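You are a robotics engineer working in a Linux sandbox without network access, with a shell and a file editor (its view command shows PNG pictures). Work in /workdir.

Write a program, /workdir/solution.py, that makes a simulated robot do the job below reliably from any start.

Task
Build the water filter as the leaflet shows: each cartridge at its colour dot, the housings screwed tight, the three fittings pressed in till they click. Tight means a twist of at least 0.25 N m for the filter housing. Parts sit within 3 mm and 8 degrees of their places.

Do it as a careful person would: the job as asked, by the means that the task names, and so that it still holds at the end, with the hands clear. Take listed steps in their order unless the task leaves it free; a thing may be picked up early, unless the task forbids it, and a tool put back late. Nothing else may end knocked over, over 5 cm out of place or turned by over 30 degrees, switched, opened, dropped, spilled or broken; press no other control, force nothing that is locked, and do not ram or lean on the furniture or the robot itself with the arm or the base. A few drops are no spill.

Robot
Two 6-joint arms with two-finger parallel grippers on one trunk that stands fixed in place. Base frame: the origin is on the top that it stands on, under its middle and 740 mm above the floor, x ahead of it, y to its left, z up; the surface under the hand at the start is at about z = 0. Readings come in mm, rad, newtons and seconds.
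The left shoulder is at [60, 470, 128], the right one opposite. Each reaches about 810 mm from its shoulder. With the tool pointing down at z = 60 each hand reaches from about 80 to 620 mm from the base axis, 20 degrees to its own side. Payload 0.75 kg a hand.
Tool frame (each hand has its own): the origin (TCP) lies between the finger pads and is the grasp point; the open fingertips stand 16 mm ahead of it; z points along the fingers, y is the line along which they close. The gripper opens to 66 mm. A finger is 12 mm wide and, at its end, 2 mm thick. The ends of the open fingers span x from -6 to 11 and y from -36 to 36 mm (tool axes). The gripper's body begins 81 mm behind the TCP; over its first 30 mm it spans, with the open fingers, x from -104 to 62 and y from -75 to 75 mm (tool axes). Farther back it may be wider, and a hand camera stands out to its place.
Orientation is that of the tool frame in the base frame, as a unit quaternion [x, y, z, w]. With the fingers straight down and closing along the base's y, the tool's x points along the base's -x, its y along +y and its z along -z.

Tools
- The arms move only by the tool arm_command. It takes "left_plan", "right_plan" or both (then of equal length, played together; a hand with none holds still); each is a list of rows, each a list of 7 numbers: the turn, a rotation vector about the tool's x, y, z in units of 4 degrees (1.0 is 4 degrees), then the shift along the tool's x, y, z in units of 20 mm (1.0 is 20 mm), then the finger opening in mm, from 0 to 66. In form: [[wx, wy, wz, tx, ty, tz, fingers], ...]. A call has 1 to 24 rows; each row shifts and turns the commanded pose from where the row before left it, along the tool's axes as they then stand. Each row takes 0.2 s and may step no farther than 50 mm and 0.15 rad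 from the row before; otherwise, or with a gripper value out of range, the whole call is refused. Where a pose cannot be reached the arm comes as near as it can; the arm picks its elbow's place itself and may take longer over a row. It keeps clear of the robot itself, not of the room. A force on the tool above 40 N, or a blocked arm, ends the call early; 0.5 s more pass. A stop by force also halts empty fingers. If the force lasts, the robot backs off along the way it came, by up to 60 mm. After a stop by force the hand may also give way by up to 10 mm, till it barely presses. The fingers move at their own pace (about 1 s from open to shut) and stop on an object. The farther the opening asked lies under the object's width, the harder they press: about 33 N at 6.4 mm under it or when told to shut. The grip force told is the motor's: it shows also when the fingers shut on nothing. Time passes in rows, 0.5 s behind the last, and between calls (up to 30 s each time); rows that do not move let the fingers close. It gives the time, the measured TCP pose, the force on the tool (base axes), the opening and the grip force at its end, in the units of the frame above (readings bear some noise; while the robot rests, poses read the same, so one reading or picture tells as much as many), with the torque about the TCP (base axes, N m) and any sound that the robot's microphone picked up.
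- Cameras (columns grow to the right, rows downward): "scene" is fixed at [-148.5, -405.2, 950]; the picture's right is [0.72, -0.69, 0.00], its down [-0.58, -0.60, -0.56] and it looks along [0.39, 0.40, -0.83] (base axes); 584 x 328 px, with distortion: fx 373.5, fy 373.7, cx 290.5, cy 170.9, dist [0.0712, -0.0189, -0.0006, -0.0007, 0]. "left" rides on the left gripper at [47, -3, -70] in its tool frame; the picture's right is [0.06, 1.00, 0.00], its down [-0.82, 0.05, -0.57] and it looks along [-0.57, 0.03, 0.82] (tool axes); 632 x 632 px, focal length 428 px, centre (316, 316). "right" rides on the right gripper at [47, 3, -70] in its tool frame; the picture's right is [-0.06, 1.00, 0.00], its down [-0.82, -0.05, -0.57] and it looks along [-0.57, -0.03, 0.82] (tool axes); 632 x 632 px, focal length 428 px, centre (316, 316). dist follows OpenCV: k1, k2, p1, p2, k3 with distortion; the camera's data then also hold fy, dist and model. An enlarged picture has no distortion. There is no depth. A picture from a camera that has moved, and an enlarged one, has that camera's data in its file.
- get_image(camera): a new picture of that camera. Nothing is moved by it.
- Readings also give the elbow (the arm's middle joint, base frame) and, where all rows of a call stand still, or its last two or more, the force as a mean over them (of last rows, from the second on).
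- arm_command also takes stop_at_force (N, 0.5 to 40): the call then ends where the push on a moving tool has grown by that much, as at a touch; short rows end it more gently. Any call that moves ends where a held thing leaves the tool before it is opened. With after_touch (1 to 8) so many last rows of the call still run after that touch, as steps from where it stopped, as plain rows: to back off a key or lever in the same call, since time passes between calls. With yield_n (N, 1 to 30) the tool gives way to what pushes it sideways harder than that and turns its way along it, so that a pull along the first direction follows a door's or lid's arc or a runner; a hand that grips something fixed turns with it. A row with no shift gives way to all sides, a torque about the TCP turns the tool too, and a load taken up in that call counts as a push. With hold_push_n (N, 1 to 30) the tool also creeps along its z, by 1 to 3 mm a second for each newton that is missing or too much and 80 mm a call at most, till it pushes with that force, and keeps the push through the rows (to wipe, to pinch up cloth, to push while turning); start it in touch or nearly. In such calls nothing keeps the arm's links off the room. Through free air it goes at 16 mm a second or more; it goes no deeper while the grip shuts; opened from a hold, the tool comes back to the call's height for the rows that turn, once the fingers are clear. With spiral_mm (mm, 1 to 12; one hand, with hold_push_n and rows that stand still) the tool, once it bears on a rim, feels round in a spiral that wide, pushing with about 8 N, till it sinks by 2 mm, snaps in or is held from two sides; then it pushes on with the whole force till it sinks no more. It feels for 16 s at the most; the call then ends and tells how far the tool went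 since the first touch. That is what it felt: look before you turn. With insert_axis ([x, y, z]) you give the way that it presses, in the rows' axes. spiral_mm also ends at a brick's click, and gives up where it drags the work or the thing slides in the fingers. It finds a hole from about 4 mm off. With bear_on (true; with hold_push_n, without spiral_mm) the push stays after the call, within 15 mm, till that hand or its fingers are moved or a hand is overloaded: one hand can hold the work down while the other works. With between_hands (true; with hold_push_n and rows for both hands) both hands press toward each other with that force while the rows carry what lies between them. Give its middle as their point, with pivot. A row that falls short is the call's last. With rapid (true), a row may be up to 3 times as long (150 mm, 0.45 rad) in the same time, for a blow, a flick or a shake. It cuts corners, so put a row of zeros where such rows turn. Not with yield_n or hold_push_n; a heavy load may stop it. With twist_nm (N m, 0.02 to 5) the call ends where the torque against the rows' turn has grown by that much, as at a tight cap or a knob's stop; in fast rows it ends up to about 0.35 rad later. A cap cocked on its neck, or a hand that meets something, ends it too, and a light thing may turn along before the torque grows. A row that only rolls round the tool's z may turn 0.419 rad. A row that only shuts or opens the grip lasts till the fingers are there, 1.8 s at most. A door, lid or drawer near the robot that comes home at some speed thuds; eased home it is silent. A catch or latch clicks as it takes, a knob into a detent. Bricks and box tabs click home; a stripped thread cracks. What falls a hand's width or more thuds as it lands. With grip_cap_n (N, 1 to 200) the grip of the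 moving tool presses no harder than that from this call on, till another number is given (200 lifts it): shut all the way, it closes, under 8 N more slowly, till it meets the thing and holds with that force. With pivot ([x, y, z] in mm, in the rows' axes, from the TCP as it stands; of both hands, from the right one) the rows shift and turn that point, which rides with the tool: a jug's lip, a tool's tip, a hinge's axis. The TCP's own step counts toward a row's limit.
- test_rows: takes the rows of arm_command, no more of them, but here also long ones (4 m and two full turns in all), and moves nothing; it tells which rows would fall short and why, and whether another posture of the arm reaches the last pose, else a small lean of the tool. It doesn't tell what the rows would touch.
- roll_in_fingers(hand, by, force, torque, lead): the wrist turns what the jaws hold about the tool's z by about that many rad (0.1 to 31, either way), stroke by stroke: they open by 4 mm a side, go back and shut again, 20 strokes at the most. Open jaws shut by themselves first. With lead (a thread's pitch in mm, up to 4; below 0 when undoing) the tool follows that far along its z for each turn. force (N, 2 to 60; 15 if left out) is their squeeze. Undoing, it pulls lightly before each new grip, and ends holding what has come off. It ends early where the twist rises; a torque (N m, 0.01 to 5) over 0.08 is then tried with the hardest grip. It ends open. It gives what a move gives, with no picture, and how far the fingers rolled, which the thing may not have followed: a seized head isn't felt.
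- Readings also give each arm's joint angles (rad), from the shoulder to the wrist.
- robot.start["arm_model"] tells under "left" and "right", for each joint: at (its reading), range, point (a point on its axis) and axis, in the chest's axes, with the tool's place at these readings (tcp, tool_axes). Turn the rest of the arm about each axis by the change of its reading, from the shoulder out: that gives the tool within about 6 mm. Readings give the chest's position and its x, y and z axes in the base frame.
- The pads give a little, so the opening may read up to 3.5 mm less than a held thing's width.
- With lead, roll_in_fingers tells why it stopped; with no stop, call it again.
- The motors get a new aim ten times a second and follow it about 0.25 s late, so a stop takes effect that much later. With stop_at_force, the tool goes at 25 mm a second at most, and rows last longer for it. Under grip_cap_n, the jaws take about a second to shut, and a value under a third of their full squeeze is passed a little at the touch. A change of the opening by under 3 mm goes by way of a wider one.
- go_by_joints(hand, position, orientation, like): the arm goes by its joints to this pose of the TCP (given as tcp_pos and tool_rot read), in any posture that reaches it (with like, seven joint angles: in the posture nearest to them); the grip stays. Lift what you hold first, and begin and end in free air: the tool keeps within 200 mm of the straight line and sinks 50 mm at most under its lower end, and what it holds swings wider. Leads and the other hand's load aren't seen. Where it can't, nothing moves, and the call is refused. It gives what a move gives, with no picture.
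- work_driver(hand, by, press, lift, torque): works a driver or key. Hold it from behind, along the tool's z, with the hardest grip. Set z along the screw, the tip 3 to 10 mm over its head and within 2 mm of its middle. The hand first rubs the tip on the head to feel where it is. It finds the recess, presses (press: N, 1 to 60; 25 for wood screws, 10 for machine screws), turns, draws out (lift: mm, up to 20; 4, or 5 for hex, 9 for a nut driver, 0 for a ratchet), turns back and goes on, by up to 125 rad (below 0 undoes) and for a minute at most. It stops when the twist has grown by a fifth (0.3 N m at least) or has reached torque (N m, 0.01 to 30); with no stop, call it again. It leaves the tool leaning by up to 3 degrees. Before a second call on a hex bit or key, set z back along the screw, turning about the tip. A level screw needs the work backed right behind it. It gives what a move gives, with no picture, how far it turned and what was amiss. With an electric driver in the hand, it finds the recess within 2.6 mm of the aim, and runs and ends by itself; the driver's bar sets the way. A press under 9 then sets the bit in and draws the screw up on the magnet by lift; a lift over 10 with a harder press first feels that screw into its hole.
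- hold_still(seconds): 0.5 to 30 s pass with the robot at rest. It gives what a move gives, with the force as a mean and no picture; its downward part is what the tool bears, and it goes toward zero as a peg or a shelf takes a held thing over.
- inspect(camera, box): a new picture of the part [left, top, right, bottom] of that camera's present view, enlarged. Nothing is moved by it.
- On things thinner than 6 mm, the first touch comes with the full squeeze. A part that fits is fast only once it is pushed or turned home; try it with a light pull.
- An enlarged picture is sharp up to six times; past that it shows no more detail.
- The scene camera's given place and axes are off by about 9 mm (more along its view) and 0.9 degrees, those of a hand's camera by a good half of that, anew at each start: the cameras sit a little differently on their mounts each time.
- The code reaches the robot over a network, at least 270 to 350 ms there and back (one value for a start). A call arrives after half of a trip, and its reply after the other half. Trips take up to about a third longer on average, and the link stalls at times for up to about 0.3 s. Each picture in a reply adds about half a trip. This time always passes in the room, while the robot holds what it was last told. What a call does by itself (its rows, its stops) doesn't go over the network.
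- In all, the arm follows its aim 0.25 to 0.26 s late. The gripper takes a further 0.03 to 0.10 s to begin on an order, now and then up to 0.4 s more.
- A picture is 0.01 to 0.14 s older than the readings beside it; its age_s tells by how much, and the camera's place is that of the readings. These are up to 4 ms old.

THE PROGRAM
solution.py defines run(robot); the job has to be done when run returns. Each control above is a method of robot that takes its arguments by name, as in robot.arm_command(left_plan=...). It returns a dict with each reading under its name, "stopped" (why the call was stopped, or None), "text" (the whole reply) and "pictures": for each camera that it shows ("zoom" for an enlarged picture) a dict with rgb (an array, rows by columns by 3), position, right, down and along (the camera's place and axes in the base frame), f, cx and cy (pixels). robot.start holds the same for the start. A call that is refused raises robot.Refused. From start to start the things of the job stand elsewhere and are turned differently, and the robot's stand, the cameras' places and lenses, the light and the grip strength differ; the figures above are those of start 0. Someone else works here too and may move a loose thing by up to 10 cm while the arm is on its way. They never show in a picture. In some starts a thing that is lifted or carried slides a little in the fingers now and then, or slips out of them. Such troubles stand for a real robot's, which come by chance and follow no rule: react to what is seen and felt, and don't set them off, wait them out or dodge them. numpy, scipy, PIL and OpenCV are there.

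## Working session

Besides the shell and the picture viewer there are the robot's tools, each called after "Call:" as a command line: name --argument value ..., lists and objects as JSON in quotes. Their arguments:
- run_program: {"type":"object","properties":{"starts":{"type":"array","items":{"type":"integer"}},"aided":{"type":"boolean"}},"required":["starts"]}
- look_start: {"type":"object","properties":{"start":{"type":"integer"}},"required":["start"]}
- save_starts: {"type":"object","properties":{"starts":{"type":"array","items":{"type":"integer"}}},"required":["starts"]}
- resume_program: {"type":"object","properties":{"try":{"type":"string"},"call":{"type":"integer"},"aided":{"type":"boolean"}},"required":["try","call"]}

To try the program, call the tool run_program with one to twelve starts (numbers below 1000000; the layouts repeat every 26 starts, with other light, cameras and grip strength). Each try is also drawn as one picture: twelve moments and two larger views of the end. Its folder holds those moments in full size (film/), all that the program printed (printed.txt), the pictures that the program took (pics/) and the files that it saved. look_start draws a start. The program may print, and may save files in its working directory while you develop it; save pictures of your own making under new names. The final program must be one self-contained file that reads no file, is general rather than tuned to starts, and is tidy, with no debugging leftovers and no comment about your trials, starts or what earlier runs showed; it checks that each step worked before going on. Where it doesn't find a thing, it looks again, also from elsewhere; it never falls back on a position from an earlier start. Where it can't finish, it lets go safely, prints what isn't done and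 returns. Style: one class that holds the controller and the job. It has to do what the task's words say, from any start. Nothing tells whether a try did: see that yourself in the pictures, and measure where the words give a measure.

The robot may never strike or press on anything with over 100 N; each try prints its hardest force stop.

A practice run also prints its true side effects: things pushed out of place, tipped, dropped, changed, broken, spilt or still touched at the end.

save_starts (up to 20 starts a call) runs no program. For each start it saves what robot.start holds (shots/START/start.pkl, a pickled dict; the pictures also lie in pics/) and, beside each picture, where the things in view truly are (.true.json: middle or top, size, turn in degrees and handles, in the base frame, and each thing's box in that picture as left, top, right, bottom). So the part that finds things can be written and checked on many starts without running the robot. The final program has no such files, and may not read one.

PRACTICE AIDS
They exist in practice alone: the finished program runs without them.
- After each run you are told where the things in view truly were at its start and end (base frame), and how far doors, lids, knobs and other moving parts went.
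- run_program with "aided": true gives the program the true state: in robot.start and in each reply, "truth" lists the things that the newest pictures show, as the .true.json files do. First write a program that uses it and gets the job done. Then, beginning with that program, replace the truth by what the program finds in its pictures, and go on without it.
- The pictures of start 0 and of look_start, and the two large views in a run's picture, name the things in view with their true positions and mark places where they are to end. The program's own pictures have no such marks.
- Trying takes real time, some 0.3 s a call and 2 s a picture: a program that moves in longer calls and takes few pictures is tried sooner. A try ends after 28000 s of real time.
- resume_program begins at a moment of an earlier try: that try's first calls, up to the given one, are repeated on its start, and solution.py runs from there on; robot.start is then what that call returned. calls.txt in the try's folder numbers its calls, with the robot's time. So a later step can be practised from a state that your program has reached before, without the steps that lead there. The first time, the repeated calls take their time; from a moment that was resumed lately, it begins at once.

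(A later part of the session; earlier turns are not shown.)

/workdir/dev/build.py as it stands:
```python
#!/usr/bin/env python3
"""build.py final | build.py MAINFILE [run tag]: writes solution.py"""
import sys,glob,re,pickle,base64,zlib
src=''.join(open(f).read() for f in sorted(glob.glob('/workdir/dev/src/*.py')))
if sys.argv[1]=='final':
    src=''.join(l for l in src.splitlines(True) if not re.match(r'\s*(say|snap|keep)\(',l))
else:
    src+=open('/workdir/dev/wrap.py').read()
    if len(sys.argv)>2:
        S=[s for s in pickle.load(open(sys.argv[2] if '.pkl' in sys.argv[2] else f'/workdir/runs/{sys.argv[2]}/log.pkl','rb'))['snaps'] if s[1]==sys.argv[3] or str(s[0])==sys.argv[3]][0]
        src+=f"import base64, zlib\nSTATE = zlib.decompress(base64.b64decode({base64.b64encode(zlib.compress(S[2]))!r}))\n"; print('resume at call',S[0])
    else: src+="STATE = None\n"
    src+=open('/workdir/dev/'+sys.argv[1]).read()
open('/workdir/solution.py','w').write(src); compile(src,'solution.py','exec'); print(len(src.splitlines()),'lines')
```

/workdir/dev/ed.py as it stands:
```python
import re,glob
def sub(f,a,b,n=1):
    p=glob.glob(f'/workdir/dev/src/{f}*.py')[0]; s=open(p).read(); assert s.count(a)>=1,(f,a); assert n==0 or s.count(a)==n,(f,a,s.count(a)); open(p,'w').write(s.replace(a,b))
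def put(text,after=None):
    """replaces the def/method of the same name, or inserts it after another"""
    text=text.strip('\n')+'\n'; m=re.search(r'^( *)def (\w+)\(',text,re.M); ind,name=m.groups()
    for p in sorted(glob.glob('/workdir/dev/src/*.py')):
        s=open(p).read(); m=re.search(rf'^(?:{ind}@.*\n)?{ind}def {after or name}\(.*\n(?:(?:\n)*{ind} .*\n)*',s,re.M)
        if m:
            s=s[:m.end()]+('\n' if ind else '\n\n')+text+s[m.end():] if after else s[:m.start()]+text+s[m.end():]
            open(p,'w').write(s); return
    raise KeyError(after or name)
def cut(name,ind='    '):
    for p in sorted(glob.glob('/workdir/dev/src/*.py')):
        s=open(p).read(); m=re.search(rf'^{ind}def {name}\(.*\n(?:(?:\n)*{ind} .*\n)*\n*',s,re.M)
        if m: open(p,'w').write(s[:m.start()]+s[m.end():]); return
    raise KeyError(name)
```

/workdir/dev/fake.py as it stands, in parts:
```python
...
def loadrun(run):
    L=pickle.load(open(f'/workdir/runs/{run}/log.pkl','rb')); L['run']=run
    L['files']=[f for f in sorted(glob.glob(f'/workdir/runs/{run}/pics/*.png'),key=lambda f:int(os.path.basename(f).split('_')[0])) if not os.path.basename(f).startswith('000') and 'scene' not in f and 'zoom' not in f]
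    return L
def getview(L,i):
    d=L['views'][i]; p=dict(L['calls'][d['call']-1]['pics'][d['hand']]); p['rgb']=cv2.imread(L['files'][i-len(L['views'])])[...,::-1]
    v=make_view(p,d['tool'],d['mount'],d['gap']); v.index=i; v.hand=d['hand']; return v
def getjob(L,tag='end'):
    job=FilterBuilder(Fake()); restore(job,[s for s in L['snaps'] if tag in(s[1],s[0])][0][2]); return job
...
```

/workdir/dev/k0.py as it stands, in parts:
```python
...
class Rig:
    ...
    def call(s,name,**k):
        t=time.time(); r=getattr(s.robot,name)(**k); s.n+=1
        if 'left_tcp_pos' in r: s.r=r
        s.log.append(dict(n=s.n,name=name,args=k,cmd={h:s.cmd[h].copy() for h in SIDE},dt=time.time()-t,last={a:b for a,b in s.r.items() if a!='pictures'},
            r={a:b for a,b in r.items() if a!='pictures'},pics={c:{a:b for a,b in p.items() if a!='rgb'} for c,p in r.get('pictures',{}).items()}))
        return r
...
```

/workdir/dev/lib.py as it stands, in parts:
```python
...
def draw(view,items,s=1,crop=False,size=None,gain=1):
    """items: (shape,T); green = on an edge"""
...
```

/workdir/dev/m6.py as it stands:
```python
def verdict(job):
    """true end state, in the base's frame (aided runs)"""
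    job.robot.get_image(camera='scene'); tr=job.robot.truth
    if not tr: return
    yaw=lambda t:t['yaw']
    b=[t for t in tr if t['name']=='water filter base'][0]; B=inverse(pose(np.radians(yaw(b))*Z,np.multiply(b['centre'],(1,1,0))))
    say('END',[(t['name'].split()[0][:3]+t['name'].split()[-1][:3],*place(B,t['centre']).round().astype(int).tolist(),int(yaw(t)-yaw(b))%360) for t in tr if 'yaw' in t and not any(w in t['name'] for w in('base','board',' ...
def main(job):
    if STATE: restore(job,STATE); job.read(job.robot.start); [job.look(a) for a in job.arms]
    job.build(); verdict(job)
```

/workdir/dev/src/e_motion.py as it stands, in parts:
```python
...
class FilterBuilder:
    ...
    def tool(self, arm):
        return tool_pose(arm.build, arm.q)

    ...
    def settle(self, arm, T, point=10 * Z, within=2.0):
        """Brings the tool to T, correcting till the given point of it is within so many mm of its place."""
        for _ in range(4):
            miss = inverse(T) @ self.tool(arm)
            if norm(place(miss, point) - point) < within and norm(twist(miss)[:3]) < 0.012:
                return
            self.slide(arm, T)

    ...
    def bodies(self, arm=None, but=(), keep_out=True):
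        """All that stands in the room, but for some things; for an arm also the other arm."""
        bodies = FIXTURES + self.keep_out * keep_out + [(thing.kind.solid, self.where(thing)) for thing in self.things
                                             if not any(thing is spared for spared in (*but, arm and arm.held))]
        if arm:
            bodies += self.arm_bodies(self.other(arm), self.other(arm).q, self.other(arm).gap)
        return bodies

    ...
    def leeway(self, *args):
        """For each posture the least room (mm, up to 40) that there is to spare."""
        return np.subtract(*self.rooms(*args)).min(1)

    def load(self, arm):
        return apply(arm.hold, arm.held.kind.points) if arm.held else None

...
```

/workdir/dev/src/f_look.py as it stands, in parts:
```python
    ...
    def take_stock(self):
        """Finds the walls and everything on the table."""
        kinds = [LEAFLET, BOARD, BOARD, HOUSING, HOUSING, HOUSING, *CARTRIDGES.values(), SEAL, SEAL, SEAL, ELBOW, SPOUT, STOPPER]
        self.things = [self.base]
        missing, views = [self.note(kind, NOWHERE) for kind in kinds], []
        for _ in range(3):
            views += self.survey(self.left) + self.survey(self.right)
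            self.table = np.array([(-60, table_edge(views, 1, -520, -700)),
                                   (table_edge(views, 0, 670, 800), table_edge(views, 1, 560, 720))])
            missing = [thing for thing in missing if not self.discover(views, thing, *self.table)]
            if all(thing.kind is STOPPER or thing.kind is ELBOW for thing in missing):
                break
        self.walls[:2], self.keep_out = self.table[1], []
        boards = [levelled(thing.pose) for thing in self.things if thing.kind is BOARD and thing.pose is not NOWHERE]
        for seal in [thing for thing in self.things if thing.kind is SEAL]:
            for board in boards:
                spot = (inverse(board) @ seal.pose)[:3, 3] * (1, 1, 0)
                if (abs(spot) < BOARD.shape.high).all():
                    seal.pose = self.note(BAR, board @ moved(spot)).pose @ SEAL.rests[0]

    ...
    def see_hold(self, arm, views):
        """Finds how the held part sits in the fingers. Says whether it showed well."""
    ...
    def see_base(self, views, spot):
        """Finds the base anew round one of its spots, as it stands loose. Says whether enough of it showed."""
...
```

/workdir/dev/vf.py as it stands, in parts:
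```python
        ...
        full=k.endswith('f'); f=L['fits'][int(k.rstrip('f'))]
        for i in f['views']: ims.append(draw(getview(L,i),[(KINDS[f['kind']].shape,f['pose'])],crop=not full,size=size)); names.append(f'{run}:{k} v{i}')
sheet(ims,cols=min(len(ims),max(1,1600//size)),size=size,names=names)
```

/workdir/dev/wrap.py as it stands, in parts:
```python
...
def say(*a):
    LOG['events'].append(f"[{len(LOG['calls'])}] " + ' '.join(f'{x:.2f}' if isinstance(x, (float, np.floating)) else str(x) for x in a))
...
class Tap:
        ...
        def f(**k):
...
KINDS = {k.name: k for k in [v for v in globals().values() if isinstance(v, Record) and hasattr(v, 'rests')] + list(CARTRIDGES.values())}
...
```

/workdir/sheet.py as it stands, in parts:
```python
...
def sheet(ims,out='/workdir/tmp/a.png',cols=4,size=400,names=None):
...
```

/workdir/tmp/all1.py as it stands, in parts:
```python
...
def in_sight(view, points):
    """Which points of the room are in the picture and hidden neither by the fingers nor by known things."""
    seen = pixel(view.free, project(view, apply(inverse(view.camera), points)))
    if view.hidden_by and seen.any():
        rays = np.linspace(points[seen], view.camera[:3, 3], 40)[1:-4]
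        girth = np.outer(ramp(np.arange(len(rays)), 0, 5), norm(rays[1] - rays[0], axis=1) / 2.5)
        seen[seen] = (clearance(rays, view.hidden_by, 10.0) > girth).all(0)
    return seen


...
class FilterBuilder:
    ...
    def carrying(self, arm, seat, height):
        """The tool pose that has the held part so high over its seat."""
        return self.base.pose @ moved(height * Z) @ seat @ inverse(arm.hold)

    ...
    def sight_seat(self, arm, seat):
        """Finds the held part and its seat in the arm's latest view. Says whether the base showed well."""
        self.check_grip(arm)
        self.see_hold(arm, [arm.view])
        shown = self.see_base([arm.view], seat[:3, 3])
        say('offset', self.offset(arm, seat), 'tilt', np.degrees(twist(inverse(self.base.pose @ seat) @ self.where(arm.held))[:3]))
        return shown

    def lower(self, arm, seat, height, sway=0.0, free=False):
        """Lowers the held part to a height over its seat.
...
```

```bash
cd /workdir/dev; python - <<'E'
from ed import *
sub('h_','''        self.see_hold(arm, [arm.view])
        shown = self.see_base([arm.view], seat[:3, 3])
''','''        seen = self.see_hold(arm, [arm.view]) & self.see_base([arm.view], seat[:3, 3])
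''')
sub('h_',"        return shown\n","        return seen\n")
sub('h_',"Says whether the base showed well.","Says whether both showed well.",2)
sub('h_','''        for _ in range(3):
            self.settle(arm, self.carrying(arm, seat, rim + 12), arm.hold[:3, 3])
            self.lower(arm, seat, rim + 7, free=True)
            self.sight_seat(arm, seat)
            if self.skew''','''        for tries_left in (2, 1, 0):
            self.settle(arm, self.carrying(arm, seat, rim + 12), arm.hold[:3, 3])
            self.lower(arm, seat, rim + 7, free=True)
            doubtful = not self.sight_seat(arm, seat) and tries_left
            if doubtful or self.skew''')
sub('h_',"say('offset', self","say('offset', 'UNSEEN' * (not seen), self")
E
python build.py m6.py; python lint.py
```

```text
1954 lines
```

Call:
run_program --starts '[34,39,46,51,27,30,32,33,35,36]' --aided true

```text
start 34: the program ran to its end; ended at 2621 s after 1004 calls; force stops 0; side effects: none; picture: runs/029_start34/film.png
truly, at the start (base frame, mm): water filter base middle [270.0, 27.0, 26.0], turned -166.0 degrees; housing seal middle [283.0, 277.0, 31.0], turned -90.0 degrees; orange filter cartridge middle [384.0, 510.0, 50.0], turned -77.0 degrees; housing seal middle [368.0, 277.0, 31.0], turned -90.0 degrees; black filter cartridge middle [553.0, 421.0, 50.0], turned 97.0 degrees; housing seal middle [453.0, 277.0, 31.0], turned -90.0 degrees; green filter cartridge middle [189.0, 367.0, 50.0], turned -113.0 degrees; filter housing middle [283.0, -250.0, 80.0], turned -90.0 degrees; filter housing middle [393.0, -246.0, 80.0], turned -96.0 degrees; filter housing middle [468.0, -294.0, 80.0], turned -104.0 degrees; inlet elbow middle [105.0, -222.0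, 8.0], turned 54.0 degrees; filter spout middle [489.0, -47.0, 13.0], turned -170.0 degrees; drain stopper middle [513.0, -49.0, 9.0], turned 101.0 degrees; cartridge board middle [368.0, 330.0, 14.0], turned -90.0 degrees; housing board middle [368.0, -310.0, 10.0], turned -90.0 degrees; water filter leaflet middle [623.0, 26.0, 133.0], turned -88.0 degrees
truly, at the end (base frame, mm): water filter base middle [270.0, 30.0, 26.0], turned -166.0 degrees; orange filter cartridge middle [353.0, 51.0, 78.0], turned 118.0 degrees; black filter cartridge middle [270.0, 30.0, 78.0], turned -68.0 degrees; green filter cartridge middle [188.0, 8.0, 78.0], turned -173.0 degrees; filter housing middle [352.0, 51.0, 93.0], turned 39.0 degrees; filter housing middle [270.0, 30.0, 93.0], turned -13.0 degrees; filter housing middle [188.0, 9.0, 93.0], turned -6.0 degrees; filter spout middle [129.0, -4.0, 112.0], turned -165.0 degrees; drain stopper middle [123.0, 21.0, 44.0], turned 170.0 degrees; cartridge board middle [368.0, 330.0, 14.0], turned -90.0 degrees; housing board middle [368.0, -310.0, 10.0], turned -90.0 degrees
Setback: the elbow is not where it was
Setback: the stopper is nowhere to be seen
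Setback: the stopper is nowhere to be seen
calls 1004 pics 283 real 2495 cpu 247

start 39: the program ran to its end; ended at 2360 s after 909 calls; force stops 0; side effects: none; picture: runs/029_start39/film.png
truly, at the start (base frame, mm): water filter base middle [266.0, -56.0, 26.0], turned -11.0 degrees; housing seal middle [235.0, 229.0, 31.0], turned -81.0 degrees; orange filter cartridge middle [302.0, 354.0, 55.0], turned -81.0 degrees; housing seal middle [319.0, 242.0, 31.0], turned -81.0 degrees; black filter cartridge middle [394.0, 476.0, 50.0], turned 75.0 degrees; housing seal middle [403.0, 255.0, 31.0], turned -81.0 degrees; green filter cartridge middle [316.0, 497.0, 50.0], turned -110.0 degrees; filter housing middle [311.0, -306.0, 80.0], turned -171.0 degrees; filter housing middle [387.0, -310.0, 80.0], turned -80.0 degrees; filter housing middle [453.0, -231.0, 80.0], turned 109.0 degrees; inlet elbow middle [104.0, -209.0, 8.0], turned 124.0 degrees; filter spout middle [616.0, -178.0, 11.0], turned 81.0 degrees; drain stopper middle [204.0, -376.0, 16.0], turned 161.0 degrees; cartridge board middle [311.0, 294.0, 14.0], turned -81.0 degrees; housing board middle [368.0, -310.0, 10.0], turned -90.0 degrees; water filter leaflet middle [587.0, 46.0, 133.0], turned -93.0 degrees
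truly, at the end (base frame, mm): water filter base middle [266.0, -59.0, 26.0], turned -11.0 degrees; orange filter cartridge middle [183.0, -43.0, 78.0], turned 73.0 degrees; housing seal middle [266.0, -59.0, 31.0], turned 4.0 degrees; black filter cartridge middle [266.0, -59.0, 78.0], turned -71.0 degrees; housing seal middle [349.0, -76.0, 31.0], turned 137.0 degrees; green filter cartridge middle [349.0, -76.0, 78.0], turned 89.0 degrees; filter housing middle [182.0, -43.0, 93.0], turned -9.0 degrees; filter housing middle [349.0, -76.0, 93.0], turned -22.0 degrees; filter housing middle [266.0, -59.0, 93.0], turned -89.0 degrees; inlet elbow middle [122.0, -39.0, 49.0], turned -14.0 degrees; filter spout middle [408.0, -90.0, 112.0], turned -11.0 degrees; drain stopper middle [402.0, -115.0, 44.0], turned 74.0 degrees; housing board middle [368.0, -310.0, 10.0], turned -90.0 degrees; cartridge board middle [311.0, 294.0, 14.0], turned -81.0 degrees
Setback: the elbow does not sit right
Setback: the elbow is not where it was
calls 909 pics 230 real 2375 cpu 223

start 46: the program ran to its end; ended at 2474 s after 944 calls; force stops 0; side effects: none; picture: runs/029_start46/film.png
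truly, at the start (base frame, mm): water filter base middle [390.0, -5.0, 26.0], turned -87.0 degrees; housing seal middle [271.0, 256.0, 31.0], turned -85.0 degrees; orange filter cartridge middle [299.0, 506.0, 50.0], turned 86.0 degrees; housing seal middle [356.0, 263.0, 31.0], turned -85.0 degrees; black filter cartridge middle [430.0, 384.0, 55.0], turned -85.0 degrees; housing seal middle [440.0, 271.0, 31.0], turned -85.0 degrees; green filter cartridge middle [261.0, 368.0, 55.0], turned -85.0 degrees; filter housing middle [262.0, -357.0, 80.0], turned 79.0 degrees; filter housing middle [335.0, -270.0, 80.0], turned -47.0 degrees; filter housing middle [472.0, -223.0, 80.0], turned -68.0 degrees; inlet elbow middle [378.0, -458.0, 8.0], turned -107.0 degrees; filter spout middle [666.0, -270.0, 10.0], turned 118.0 degrees; drain stopper middle [302.0, -66.0, 16.0], turned -177.0 degrees; cartridge board middle [351.0, 316.0, 14.0], turned -85.0 degrees; housing board middle [368.0, -310.0, 10.0], turned -90.0 degrees; water filter leaflet middle [613.0, 46.0, 133.0], turned -91.0 degrees
truly, at the end (base frame, mm): water filter base middle [391.0, -6.0, 26.0], turned -87.0 degrees; housing seal middle [395.0, -91.0, 31.0], turned -83.0 degrees; orange filter cartridge middle [386.0, 80.0, 78.0], turned 30.0 degrees; black filter cartridge middle [391.0, -6.0, 78.0], turned 99.0 degrees; green filter cartridge middle [395.0, -91.0, 78.0], turned -143.0 degrees; filter housing middle [396.0, -90.0, 93.0], turned -45.0 degrees; filter housing middle [391.0, -6.0, 93.0], turned 70.0 degrees; filter housing middle [386.0, 79.0, 93.0], turned -162.0 degrees; inlet elbow middle [374.0, 139.0, 49.0], turned -88.0 degrees; filter spout middle [397.0, -152.0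, 112.0], turned -84.0 degrees; drain stopper middle [371.0, -152.0, 44.0], turned -10.0 degrees; housing board middle [368.0, -310.0, 10.0], turned -90.0 degrees; cartridge board middle [351.0, 316.0, 14.0], turned -85.0 degrees
calls 944 pics 225 real 2428 cpu 225

start 51: the program ran to its end; ended at 3393 s after 1293 calls; force stops 0; side effects: none; picture: runs/029_start51/film.png
truly, at the start (base frame, mm): water filter base middle [424.0, 6.0, 26.0], turned 80.0 degrees; housing seal middle [283.0, 277.0, 31.0], turned -90.0 degrees; orange filter cartridge middle [366.0, 473.0, 50.0], turned 106.0 degrees; housing seal middle [368.0, 277.0, 31.0], turned -90.0 degrees; black filter cartridge middle [503.0, 470.0, 50.0], turned 3.0 degrees; housing seal middle [453.0, 277.0, 31.0], turned -90.0 degrees; green filter cartridge middle [122.0, 301.0, 50.0], turned 153.0 degrees; filter housing middle [313.0, -372.0, 80.0], turned 26.0 degrees; filter housing middle [387.0, -276.0, 80.0], turned -88.0 degrees; filter housing middle [480.0, -254.0, 80.0], turned 70.0 degrees; inlet elbow middle [69.0, -196.0, 8.0], turned -104.0 degrees; filter spout middle [364.0, -499.0, 10.0], turned -175.0 degrees; drain stopper middle [253.0, -109.0, 16.0], turned -152.0 degrees; cartridge board middle [368.0, 330.0, 14.0], turned -90.0 degrees; water filter leaflet middle [627.0, 25.0, 133.0], turned -90.0 degrees; housing board middle [389.0, -336.0, 10.0], turned -88.0 degrees
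truly, at the end (base frame, mm): water filter base middle [421.0, 7.0, 26.0], turned 80.0 degrees; housing seal middle [436.0, 91.0, 30.0], turned 64.0 degrees; orange filter cartridge middle [406.0, -76.0, 78.0], turned -25.0 degrees; black filter cartridge middle [421.0, 7.0, 78.0], turned 158.0 degrees; green filter cartridge middle [436.0, 90.0, 78.0], turned -129.0 degrees; filter housing middle [436.0, 91.0, 93.0], turned -69.0 degrees; filter housing middle [421.0, 7.0, 93.0], turned 145.0 degrees; filter housing middle [406.0, -76.0, 93.0], turned -127.0 degrees; inlet elbow middle [403.0, -137.0, 49.0], turned 80.0 degrees; filter spout middle [217.0, 65.0, 10.0], turned -146.0 degrees; drain stopper middle [198.0, -140.0, 16.0], turned 37.0 degrees; housing board middle [389.0, -336.0, 10.0], turned -88.0 degrees; cartridge board middle [368.0, 330.0, 14.0], turned -90.0 degrees
Setback: a pose is out of the left arm's reach
Setback: the left arm stopped in row 8 (left hand): the held thing left the tool; the commanded pose is now the measured one
Setback: the stopper is nowhere to be seen
Setback: the stopper is nowhere to be seen
Setback: the stopper is nowhere to be seen
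Setback: the stopper is nowhere to be seen
Setback: the stopper is nowhere to be seen
Setback: the stopper is nowhere to be seen
Setback: the stopper is nowhere to be seen
Giving up: the stopper could not be put in
Not done: stopper, spout
calls 1293 pics 336 real 2984 cpu 260

start 27: the program ran to its end; ended at 1288 s after 489 calls; force stops 0; side effects: none; picture: runs/029_start27/film.png
truly, at the start (base frame, mm): water filter base middle [345.0, 6.0, 26.0], turned 68.0 degrees; housing seal middle [283.0, 277.0, 31.0], turned -90.0 degrees; orange filter cartridge middle [368.0, 390.0, 55.0], turned -90.0 degrees; housing seal middle [368.0, 277.0, 31.0], turned -90.0 degrees; black filter cartridge middle [453.0, 390.0, 55.0], turned -90.0 degrees; housing seal middle [453.0, 277.0, 31.0], turned -90.0 degrees; green filter cartridge middle [449.0, 520.0, 50.0], turned -21.0 degrees; filter housing middle [295.0, -295.0, 80.0], turned -170.0 degrees; filter housing middle [368.0, -250.0, 80.0], turned -90.0 degrees; filter housing middle [479.0, -298.0, 80.0], turned 72.0 degrees; inlet elbow middle [560.0, -370.0, 8.0], turned -18.0 degrees; filter spout middle [255.0, -449.0, 10.0], turned 4.0 degrees; drain stopper middle [460.0, -480.0, 16.0], turned -30.0 degrees; cartridge board middle [368.0, 330.0, 14.0], turned -90.0 degrees; housing board middle [368.0, -310.0, 10.0], turned -90.0 degrees; water filter leaflet middle [626.0, 27.0, 133.0], turned -91.0 degrees
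truly, at the end (base frame, mm): water filter base middle [346.0, 5.0, 26.0], turned 68.0 degrees; housing seal middle [346.0, 4.0, 31.0], turned -23.0 degrees; orange filter cartridge middle [314.0, -75.0, 78.0], turned 98.0 degrees; housing seal middle [314.0, -74.0, 31.0], turned -82.0 degrees; black filter cartridge middle [346.0, 4.0, 78.0], turned -111.0 degrees; housing seal middle [377.0, 83.0, 31.0], turned -129.0 degrees; green filter cartridge middle [377.0, 83.0, 78.0], turned 48.0 degrees; filter housing middle [158.0, 73.0, 60.0], turned 40.0 degrees; filter housing middle [314.0, -74.0, 93.0], turned -171.0 degrees; filter housing middle [479.0, -298.0, 80.0], turned 72.0 degrees; inlet elbow middle [560.0, -370.0, 8.0], turned -18.0 degrees; filter spout middle [255.0, -449.0, 10.0], turned 4.0 degrees; drain stopper middle [460.0, -480.0, 16.0], turned -30.0 degrees; cartridge board middle [368.0, 330.0, 14.0], turned -90.0 degrees; housing board middle [368.0, -310.0, 10.0], turned -90.0 degrees
Setback: the seal sticks
Setback: there is no free way for the left arm
Setback: there is no free way for the left arm
Setback: there is no free way for the left arm
Setback: there is no free way for the left arm
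Setback: there is no free way for the left arm
Setback: there is no free way for the left arm
Setback: there is no free way for the left arm
Setback: there is no free way for the left arm
Giving up: the housing could not be put in
Not done: housing, housing, elbow, stopper, spout
calls 489 pics 144 real 1478 cpu 174

start 30: the program ran to its end; ended at 2190 s after 835 calls; force stops 0; side effects: none; picture: runs/029_start30/film.png
truly, at the start (base frame, mm): water filter base middle [263.0, 65.0, 26.0], turned 150.0 degrees; housing seal middle [290.0, 358.0, 31.0], turned -83.0 degrees; orange filter cartridge middle [361.0, 480.0, 55.0], turned -83.0 degrees; housing seal middle [375.0, 368.0, 31.0], turned -83.0 degrees; black filter cartridge middle [446.0, 490.0, 55.0], turned -83.0 degrees; housing seal middle [459.0, 378.0, 31.0], turned -83.0 degrees; green filter cartridge middle [59.0, 324.0, 50.0], turned 59.0 degrees; filter housing middle [252.0, -237.0, 80.0], turned 0.0 degrees; filter housing middle [348.0, -274.0, 80.0], turned 170.0 degrees; filter housing middle [421.0, -162.0, 80.0], turned -137.0 degrees; inlet elbow middle [392.0, -452.0, 8.0], turned 143.0 degrees; filter spout middle [563.0, -406.0, 10.0], turned 31.0 degrees; drain stopper middle [423.0, -390.0, 16.0], turned 3.0 degrees; housing board middle [319.0, -225.0, 10.0], turned -94.0 degrees; cartridge board middle [368.0, 421.0, 14.0], turned -83.0 degrees; water filter leaflet middle [584.0, 9.0, 133.0], turned -90.0 degrees
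truly, at the end (base frame, mm): water filter base middle [264.0, 66.0, 26.0], turned 150.0 degrees; housing seal middle [337.0, 23.0, 31.0], turned 90.0 degrees; orange filter cartridge middle [338.0, 24.0, 78.0], turned -156.0 degrees; housing seal middle [264.0, 66.0, 31.0], turned -44.0 degrees; black filter cartridge middle [264.0, 66.0, 78.0], turned -141.0 degrees; housing seal middle [190.0, 107.0, 31.0], turned 121.0 degrees; green filter cartridge middle [190.0, 108.0, 78.0], turned -31.0 degrees; filter housing middle [264.0, 66.0, 93.0], turned 143.0 degrees; filter housing middle [190.0, 107.0, 93.0], turned -46.0 degrees; filter housing middle [338.0, 24.0, 93.0], turned -97.0 degrees; inlet elbow middle [394.0, 1.0, 49.0], turned 149.0 degrees; filter spout middle [139.0, 138.0, 112.0], turned 148.0 degrees; drain stopper middle [151.0, 161.0, 44.0], turned 155.0 degrees; cartridge board middle [368.0, 421.0, 14.0], turned -83.0 degrees; housing board middle [319.0, -225.0, 10.0], turned -94.0 degrees
Setback: there is no way to bring the stopper to its place
calls 835 pics 224 real 2192 cpu 211

start 32: the program ran to its end; ended at 2316 s after 916 calls; force stops 0; side effects: none; picture: runs/029_start32/film.png
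truly, at the start (base frame, mm): water filter base middle [285.0, -1.0, 26.0], turned 177.0 degrees; housing seal middle [283.0, 277.0, 31.0], turned -90.0 degrees; orange filter cartridge middle [368.0, 390.0, 55.0], turned -90.0 degrees; housing seal middle [368.0, 277.0, 31.0], turned -90.0 degrees; housing seal middle [453.0, 277.0, 31.0], turned -90.0 degrees; green filter cartridge middle [159.0, 342.0, 50.0], turned 129.0 degrees; filter housing middle [342.0, -342.0, 80.0], turned -28.0 degrees; filter housing middle [368.0, -250.0, 80.0], turned -90.0 degrees; filter housing middle [462.0, -259.0, 80.0], turned 77.0 degrees; filter spout middle [644.0, -387.0, 10.0], turned 172.0 degrees; drain stopper middle [158.0, -100.0, 16.0], turned 152.0 degrees; cartridge board middle [368.0, 330.0, 14.0], turned -90.0 degrees; housing board middle [368.0, -310.0, 10.0], turned -90.0 degrees; water filter leaflet middle [623.0, 1.0, 133.0], turned -90.0 degrees
truly, at the end (base frame, mm): water filter base middle [285.0, 2.0, 26.0], turned 176.0 degrees; housing seal middle [369.0, -3.0, 31.0], turned -169.0 degrees; orange filter cartridge middle [369.0, -3.0, 78.0], turned 131.0 degrees; housing seal middle [284.0, 2.0, 31.0], turned 117.0 degrees; black filter cartridge middle [284.0, 2.0, 78.0], turned 91.0 degrees; housing seal middle [200.0, 8.0, 31.0], turned -156.0 degrees; green filter cartridge middle [200.0, 7.0, 78.0], turned -84.0 degrees; filter housing middle [200.0, 8.0, 93.0], turned 82.0 degrees; filter housing middle [369.0, -3.0, 93.0], turned 50.0 degrees; filter housing middle [285.0, 2.0, 93.0], turned 173.0 degrees; inlet elbow middle [430.0, 1.0, 49.0], turned 175.0 degrees; filter spout middle [141.0, 13.0, 112.0], turned 174.0 degrees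; drain stopper middle [142.0, 39.0, 44.0], turned -152.0 degrees; cartridge board middle [368.0, 330.0, 14.0], turned -90.0 degrees; housing board middle [368.0, -310.0, 10.0], turned -90.0 degrees
Setback: the seal sticks
Setback: the left arm fell short
Setback: the elbow is not where it was
calls 916 pics 237 real 2295 cpu 227

start 33: the program ran to its end; ended at 2350 s after 882 calls; force stops 0; side effects: none; picture: runs/029_start33/film.png
truly, at the start (base frame, mm): water filter base middle [323.0, -93.0, 26.0], turned -170.0 degrees; housing seal middle [283.0, 277.0, 31.0], turned -90.0 degrees; orange filter cartridge middle [367.0, 487.0, 50.0], turned -50.0 degrees; housing seal middle [368.0, 277.0, 31.0], turned -90.0 degrees; black filter cartridge middle [558.0, 478.0, 50.0], turned 21.0 degrees; green filter cartridge middle [272.0, 464.0, 50.0], turned -60.0 degrees; filter housing middle [283.0, -262.0, 80.0], turned -134.0 degrees; filter housing middle [368.0, -250.0, 80.0], turned -90.0 degrees; filter housing middle [481.0, -367.0, 80.0], turned -88.0 degrees; inlet elbow middle [339.0, -482.0, 8.0], turned -76.0 degrees; filter spout middle [539.0, -285.0, 10.0], turned 88.0 degrees; drain stopper middle [83.0, -289.0, 16.0], turned 121.0 degrees; housing board middle [368.0, -310.0, 10.0], turned -90.0 degrees; cartridge board middle [368.0, 330.0, 14.0], turned -90.0 degrees; water filter leaflet middle [621.0, 27.0, 133.0], turned -89.0 degrees
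truly, at the end (base frame, mm): water filter base middle [324.0, -95.0, 26.0], turned -170.0 degrees; orange filter cartridge middle [407.0, -81.0, 78.0], turned 125.0 degrees; black filter cartridge middle [323.0, -96.0, 78.0], turned -134.0 degrees; green filter cartridge middle [240.0, -110.0, 78.0], turned 145.0 degrees; filter housing middle [324.0, -95.0, 93.0], turned 18.0 degrees; filter housing middle [408.0, -81.0, 93.0], turned 79.0 degrees; filter housing middle [240.0, -110.0, 93.0], turned 125.0 degrees; inlet elbow middle [465.0, -62.0, 49.0], turned -169.0 degrees; filter spout middle [182.0, -118.0, 112.0], turned -172.0 degrees; drain stopper middle [176.0, -93.0, 44.0], turned -35.0 degrees; cartridge board middle [368.0, 330.0, 14.0], turned -90.0 degrees; housing board middle [368.0, -310.0, 10.0], turned -90.0 degrees
Setback: the fingers missed the elbow
calls 882 pics 227 real 2406 cpu 220

start 35: the program ran to its end; ended at 2038 s after 789 calls; force stops 0; side effects: none; picture: runs/029_start35/film.png
truly, at the start (base frame, mm): water filter base middle [244.0, 65.0, 26.0], turned -34.0 degrees; housing seal middle [283.0, 277.0, 31.0], turned -90.0 degrees; orange filter cartridge middle [275.0, 524.0, 50.0], turned -55.0 degrees; housing seal middle [368.0, 277.0, 31.0], turned -90.0 degrees; black filter cartridge middle [362.0, 500.0, 50.0], turned 72.0 degrees; housing seal middle [453.0, 277.0, 31.0], turned -90.0 degrees; green filter cartridge middle [99.0, 339.0, 50.0], turned 95.0 degrees; filter housing middle [219.0, -304.0, 80.0], turned -127.0 degrees; filter housing middle [321.0, -334.0, 80.0], turned 110.0 degrees; filter housing middle [408.0, -301.0, 80.0], turned -94.0 degrees; inlet elbow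 middle [312.0, -107.0, 8.0], turned -131.0 degrees; filter spout middle [485.0, -420.0, 10.0], turned 102.0 degrees; drain stopper middle [460.0, -66.0, 16.0], turned 122.0 degrees; cartridge board middle [368.0, 330.0, 14.0], turned -90.0 degrees; water filter leaflet middle [624.0, 42.0, 133.0], turned -89.0 degrees; housing board middle [320.0, -355.0, 10.0], turned -94.0 degrees
truly, at the end (base frame, mm): water filter base middle [244.0, 64.0, 26.0], turned -34.0 degrees; housing seal middle [174.0, 112.0, 31.0], turned -64.0 degrees; orange filter cartridge middle [173.0, 111.0, 78.0], turned -89.0 degrees; housing seal middle [244.0, 64.0, 31.0], turned -63.0 degrees; black filter cartridge middle [244.0, 64.0, 78.0], turned 38.0 degrees; housing seal middle [314.0, 16.0, 31.0], turned -65.0 degrees; green filter cartridge middle [314.0, 16.0, 78.0], turned -119.0 degrees; filter housing middle [173.0, 112.0, 93.0], turned 28.0 degrees; filter housing middle [314.0, 16.0, 93.0], turned -140.0 degrees; filter housing middle [244.0, 64.0, 93.0], turned 61.0 degrees; inlet elbow middle [119.0, 138.0, 49.0], turned -32.0 degrees; filter spout middle [362.0, -19.0, 112.0], turned -35.0 degrees; drain stopper middle [348.0, -41.0, 44.0], turned -107.0 degrees; housing board middle [320.0, -355.0, 10.0], turned -94.0 degrees; cartridge board middle [368.0, 330.0, 14.0], turned -90.0 degrees
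Setback: there is no free way for the left arm
calls 789 pics 210 real 2093 cpu 213

start 36: the program ran to its end; ended at 2239 s after 863 calls; force stops 0; side effects: none; picture: runs/029_start36/film.png
truly, at the start (base frame, mm): water filter base middle [256.0, 59.0, 26.0], turned 10.0 degrees; housing seal middle [278.0, 239.0, 31.0], turned -92.0 degrees; orange filter cartridge middle [328.0, 489.0, 50.0], turned -131.0 degrees; housing seal middle [363.0, 237.0, 31.0], turned -92.0 degrees; housing seal middle [448.0, 234.0, 31.0], turned -92.0 degrees; green filter cartridge middle [209.0, 342.0, 50.0], turned 49.0 degrees; filter housing middle [295.0, -404.0, 80.0], turned -132.0 degrees; filter housing middle [382.0, -356.0, 80.0], turned 84.0 degrees; filter housing middle [396.0, -260.0, 80.0], turned 93.0 degrees; inlet elbow middle [279.0, -206.0, 8.0], turned -77.0 degrees; filter spout middle [388.0, -122.0, 10.0], turned 16.0 degrees; drain stopper middle [243.0, -253.0, 22.0], turned -60.0 degrees; cartridge board middle [364.0, 290.0, 14.0], turned -92.0 degrees; housing board middle [389.0, -354.0, 10.0], turned -87.0 degrees; water filter leaflet middle [618.0, 10.0, 133.0], turned -90.0 degrees
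truly, at the end (base frame, mm): water filter base middle [256.0, 60.0, 26.0], turned 10.0 degrees; housing seal middle [173.0, 45.0, 31.0], turned -82.0 degrees; orange filter cartridge middle [173.0, 45.0, 78.0], turned -121.0 degrees; black filter cartridge middle [256.0, 60.0, 78.0], turned 60.0 degrees; green filter cartridge middle [340.0, 75.0, 78.0], turned 59.0 degrees; filter housing middle [340.0, 75.0, 93.0], turned -114.0 degrees; filter housing middle [256.0, 60.0, 93.0], turned 159.0 degrees; filter housing middle [173.0, 45.0, 93.0], turned -84.0 degrees; inlet elbow middle [115.0, 26.0, 49.0], turned 9.0 degrees; filter spout middle [401.0, 84.0, 112.0], turned 14.0 degrees; drain stopper middle [404.0, 58.0, 44.0], turned -135.0 degrees; housing board middle [390.0, -354.0, 10.0], turned -87.0 degrees; cartridge board middle [364.0, 290.0, 14.0], turned -92.0 degrees
Setback: the right arm stopped in row 12 (right hand): the held thing left the tool; the commanded pose is now the measured one
calls 863 pics 223 real 2312 cpu 233
```

```bash
cd /workdir/dev; cat > sb <<'E'
#!/bin/bash
# sb run pattern [lines] [exclude]: the events before the first such setback
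W=${W:-105} ./ev $1 "${4:- base \[|fit#.* base|gap |SNAP|lowered|hold}" | grep -m1 -B${3:-4} "SETBACK.*$2" | sed 's/array//g'
E
chmod +x sb; ./sb 029_27 "no free" 5; ./sb 029_35 "no free" 3; for s in 34 32; do ./sb 029_$s "not where" 1; done; ./sb 029_39 "not sit" 3; ./sb 029_33 missed 3 'SNAP'; ./sb 029_30 "no way" 3 'SNAP|fit|gap'; W=200 ./sb 029_32 short 2
```

```text
[467] fit#219 housing m0.75 t0.75 q0.75 n211 [0.2 0.2 -0.3] true-[6. 0.5 0.4]
[469] at grip [-0.02 0.05 -0.28 0.54 0.43 -0.1]
[473] fit#220 housing m0.60 t0.71 q0.71 n173 [0.4 0.3 0.4] true-[5.9 0.6 0.5]
[473] fit#221 housing m0.60 t0.72 q0.71 n173 [0.4 0.3 0.4] true-[5.9 0.6 0.5]
[473] offset UNSEEN [1.74 2.57 122.49] tilt [-0.12 -0.03 0.76]
[479] SETBACK there is no free way for the left arm
[644] fit#285 elbow m0.80 t0.82 q0.83 n77 [-0.1 -0.9 0.4] true-[-5.1 2.1 0.3]
[644] fit#286 elbow m0.81 t0.83 q0.85 n77 [-0.1 -1. 0.3] true-[-5.1 2.2 0.4]
[648] at grip [0.11 -0.02 -0.12 -0.88 -0.33 -0.01]
[652] SETBACK there is no free way for the left arm
[644] fit#305 elbow m0.00 t0.01 q0.00 n77 [-0. -0. -0.] true-[-11.5 -66.8 1.]
[644] SETBACK the elbow is not where it was
[753] fit#350 elbow m0.00 t0.00 q0.00 n78 [0.1 -0.1 0.] true-[54.5 -14.6 -0.5]
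[753] SETBACK the elbow is not where it was
[741] fit#320 elbow m0.40 t0.61 q0.58 n131 [1.3 -0.5 0.2] true-[0.3 0.6 0.2]
[741] fit#321 elbow m0.41 t0.64 q0.63 n131 [1.8 -0.7 0.3] true-[-0.3 0.8 0.1]
[741] examined elbow [0.09 -0.44 8.66 0.21 -0.34 0.24] 0.61 0.40
[741] SETBACK the elbow does not sit right
[690] fit#302 elbow m0.69 t0.72 q0.70 n64 [-0.2 -0.6 -0.2] true-[-2.5 -2.4 0.1]
[693] at grip [0.17 0.03 0.17 1.03 -0.6 0.09]
[694] gap 13.30 of 10
[696] SETBACK the fingers missed the elbow
[729] grips [0 148] [192, 0] [0 148] 60.00
[729] pick right 18 cost 0.00 60.00 lean 0.18 [0. 0. 45.]
[734] at grip [-0.1 0.14 -0.25 -0.56 0.35 0.67]
[741] SETBACK there is no way to bring the stopper to its place
[294] pick left 34 cost 0.41 0.82 lean 30.07 [0. 0. 45.]
[296] robot: left hand out of reach, approached as far as the arm can: row 8 (row 8: the arm would meet the robot's body; short by 4 mm and 0.035 rad)
[296] SETBACK the left arm fell short
```

```bash
cd /workdir/dev; cat > t1.py <<'E'
from fake import *
for r in (27,35):
  L=loadrun(f'029_start{r}')
  for s in [s for s in L['snaps'] if s[1]=='setback'][:5:2]:
    job=getjob(L,s[0]); a=job.left; print(s[0],a.q,job.tool(a)[:3,3],a.held and a.held.kind.name,job.leeway(a,a.q,a.gap,job.bodies(a),job.load(a),2),job.right.q,job.tool(job.right)[:3,3])
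L=loadrun('029_start32'); r=L['calls'][295]['r']; print(r['left_tcp_pos'],r['left_joint angles'],r['left_elbow'])
E
python t1.py; grep -h UNSEEN ../runs/029*/events.txt | wc -l; grep -B2 UNSEEN ../runs/029*/events.txt | grep -E "fit#" | cut -d_ -f2 | sed 's/start//;s/.events.txt-//' | awk '{print $1,$3,$5,$7}' | grep base | awk 'NR%3==0' | tr '\n' ';'
```

```text
134 [ 1.26  0.67  1.27 -0.44  0.81 -2.37] [302.19 -71.76  44.16] seal [-0.44] [ 0.1  -0.3   1.35  0.    1.74  0.  ] [ 348.49 -441.8   390.34]
479 [ 1.45  0.36  1.51 -0.76  1.24 -0.66] [246.98  25.85 144.36] None [25.57] [ 1.12  0.35  1.11 -0.24  1.17  0.46] [336.72   3.57 249.24]
479 [ 1.45  0.36  1.51 -0.76  1.24 -0.66] [246.98  25.85 144.36] None [25.57] [ 1.12  0.35  1.11 -0.24  1.17  0.46] [336.72   3.57 249.24]
652 [ 1.36  0.23  1.43 -0.27  0.85 -0.7 ] [218.52 -50.01 229.54] elbow [40.] [ 0.09 -0.3   1.34  0.01  1.75 -0.01] [ 360.25 -444.2   396.48]
[44.7, 328.1, 84.9] [1.707, -0.131, 0.0, 2.363, -0.021, 1.517, -1.072] [55.9, 448.8, 432.1]
386
27[258] base t0.97 n26;27[265] base t0.94 n32;27[355] base t0.89 n54;27[373] base t0.85 n54;27[383] base t0.84 n44;27[395] base t0.85 n44;30[194] base t0.95 n70;30[218] base t0.93 n68;30[311] base t0.00 n0;30[324] base t0.00 n0;30[328] base t0.10 n2;30[336] base t0.35 n7;30[436] base t0.15 n3;30[447] base t0.59 n12;30[450] base t0.59 n12;30[457] base t0.99 n20;30[552] base t0.00 n0;30[559] base t0.00 n0;30[566] base t0.10 n2;30[569] base t0.25 n5;30[579] base t0.89 n48;30[590] base t0.82 n55;30[686] base t0.00 n0;30[700] base t0.85 n50;30[710] base t0.69 n66;32[345] base t0.00 n0;32[351] base t0.00 n0;32[358] base t0.05 n1;32[362] base t0.10 n2;32[516] base t0.50 n10;32[522] base t0.45 n9;32[529] base t0.55 n11;32[532] base t0.50 n10;32[540] base t0.88 n18;32[544] base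 t0.83 n17;32[551] base t0.99 n21;32[551] base t0.99 n21;32[645] base t0.69 n14;32[649] base t0.75 n15;32[656] base t0.74 n15;32[660] base t0.97 n29;32[671] base t0.91 n58;32[791] base t0.85 n51;32[808] base t0.66 n60;32[890] base t0.67 n50;32[900] base t0.71 n45;33[214] base t0.88 n62;33[230] base t0.92 n45;33[242] base t0.92 n49;33[275] base t0.88 n39;33[286] base t0.87 n54;33[353] base t0.00 n0;33[363] base t0.00 n0;33[368] base t0.00 n0;33[377] base t0.20 n4;33[473] base t0.87 n37;33[483] base t0.87 n41;33[495] base t0.82 n46;33[502] base t0.83 n48;33[733] base t0.00 n0;33[738] base t0.77 n24;33[750] base t0.58 n48;33[760] base t0.75 n48;33[794] base t0.89 n34;33[804] base t0.92 n32;33[809] base t0.93 n29;34[305] base t0.81 n16;34[312] base t0.87 n18;34[316] base t0.75 n15;34[400] base t0.35 n7;34[410] base t0.15 n3;34[416] base t0.30 n6;34[422] base t0.40 n8;34[432] base t0.70 n14;34[435] base t0.70 n14;34[442] base t0.80 n16;34[442] base t0.80 n16;34[534] base t0.95 n19;34[540] base t0.89 n18;34[546] base t0.93 n19;34[550] base t0.88 n18;34[557] base t0.79 n16;34[560] base t0.80 n16;34[564] base t0.80 n16;34[734] base t0.73 n35;34[747] base t0.72 n62;34[756] base t0.69 n55;34[976] base t0.43 n128;35[393] base t0.05 n1;35[396] base t0.10 n2;35[404] base t0.10 n2;35[408] base t0.28 n15;35[416] base t0.49 n10;35[421] base t0.35 n7;35[425] base t0.64 n13;35[513] base t0.00 n0;35[527] base t0.10 n2;35[532] base t0.10 n2;35[540] base t0.58 n19;35[663] base t0.86 n54;35[672] base t0.86 n39;35[746] base t0.70 n43;35[763] base t0.78 n42;35[775] base t0.65 n27;36[268] base t0.97 n60;36[311] base t0.00 n0;36[314] base t0.00 n0;36[323] base t0.00 n0;36[327] base t0.05 n1;36[337] base t0.80 n36;36[473] base t0.79 n36;36[575] base t0.77 n29;36[580] base t0.77 n29;36[588] base t0.76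 n28;36[588] base t0.84 n28;36[733] base t0.62 n13;36[736] base t0.66 n14;36[743] base t0.82 n18;36[747] base t0.80 n18;36[752] base t0.88 n24;36[786] base t0.81 n55;36[835] base t0.80 n66;36[848] base t0.73 n64;39[437] base t0.89 n61;39[447] base t0.95 n48;39[458] base t1.00 n33;39[468] base t0.95 n50;39[570] base t0.73 n18;39[573] base t0.84 n20;39[581] base t0.74 n18;39[585] base t0.76 n19;39[599] base t0.85 n34;39[706] base t0.55 n12;39[718] base t0.78 n69;39[768] base t0.91 n22;39[779] base t0.88 n29;39[786] base t0.86 n30;39[790] base t0.91 n29;39[796] base t0.86 n31;39[827] base t0.71 n64;39[872] base t0.67 n29;39[891] base t0.69 n49;39[900] base t0.60 n37;46[354] base t0.80 n62;46[442] base t0.25 n5;46[451] base t0.25 n5;46[462] base t0.25 n5;46[468] base t0.30 n6;46[477] base t0.96 n31;46[487] base t0.95 n31;46[678] base t0.86 n61;46[690] base t0.86 n62;46[810] base t0.67 n56;46[842] base t0.92 n33;46[854] base t0.90 n30;46[860] base t0.91 n30;46[866] base t0.95 n27;51[219] base t0.78 n19;51[225] base t0.78 n24;51[232] base t0.84 n17;51[239] base t1.00 n23;51[267] base t0.85 n49;51[288] base t0.87 n58;51[330] base t0.93 n50;51[342] base t0.90 n50;51[373] base t0.25 n6;51[383] base t0.41 n9;51[386] base t0.43 n10;51[393] base t0.43 n10;51[397] base t0.74 n16;51[405] base t0.92 n22;51[409] base t0.96 n25;51[502] base t0.87 n61;51[512] base t0.90 n29;51[517] base t0.59 n12;51[523] base t0.59 n12;51[527] base t0.59 n12;51[734] base t0.00 n0;51[739] base t0.00 n0;51[748] base t0.00 n0;51[752] base t0.00 n0;51[759] base t0.00 n0;51[764] base t0.00 n0;51[771] base t0.00 n0;51[774] base t0.00 n0;51[777] base t0.00 n0;51[928] base t0.71 n25;51[964] base t0.91 n61;51[973] base t0.91 n46;
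```

```bash
cd /workdir/dev; cat > vc.py <<'E'
"""vc.py size run:call[kindprefix],... : first fit (of that kind) at that call, full view"""
from fake import *
import re
ims=[];names=[];size=int(sys.argv[1])
for a in sys.argv[2:]:
    run,ks=a.split(':'); L=loadrun(run.replace('_','_start'))
    for k in ks.split(','):
        n,kind=re.match(r'(\d+)(.*)',k).groups(); f=[f for f in L['fits'] if f['call']==int(n) and f['kind'].startswith(kind.rstrip('+'))][0]
        for i in f['views'][:2]: ims.append(draw(getview(L,i),[(KINDS[f['kind']].shape,f['pose'])],crop=k[-1]=='+',size=size)); names.append(f'{run}:{k}')
sheet(ims,cols=min(len(ims),max(1,1600//size)),size=size,names=names)
E
python vc.py 350 029_30:311base 029_51:734base 029_33:733base,214base
```

```text
(no output)
```

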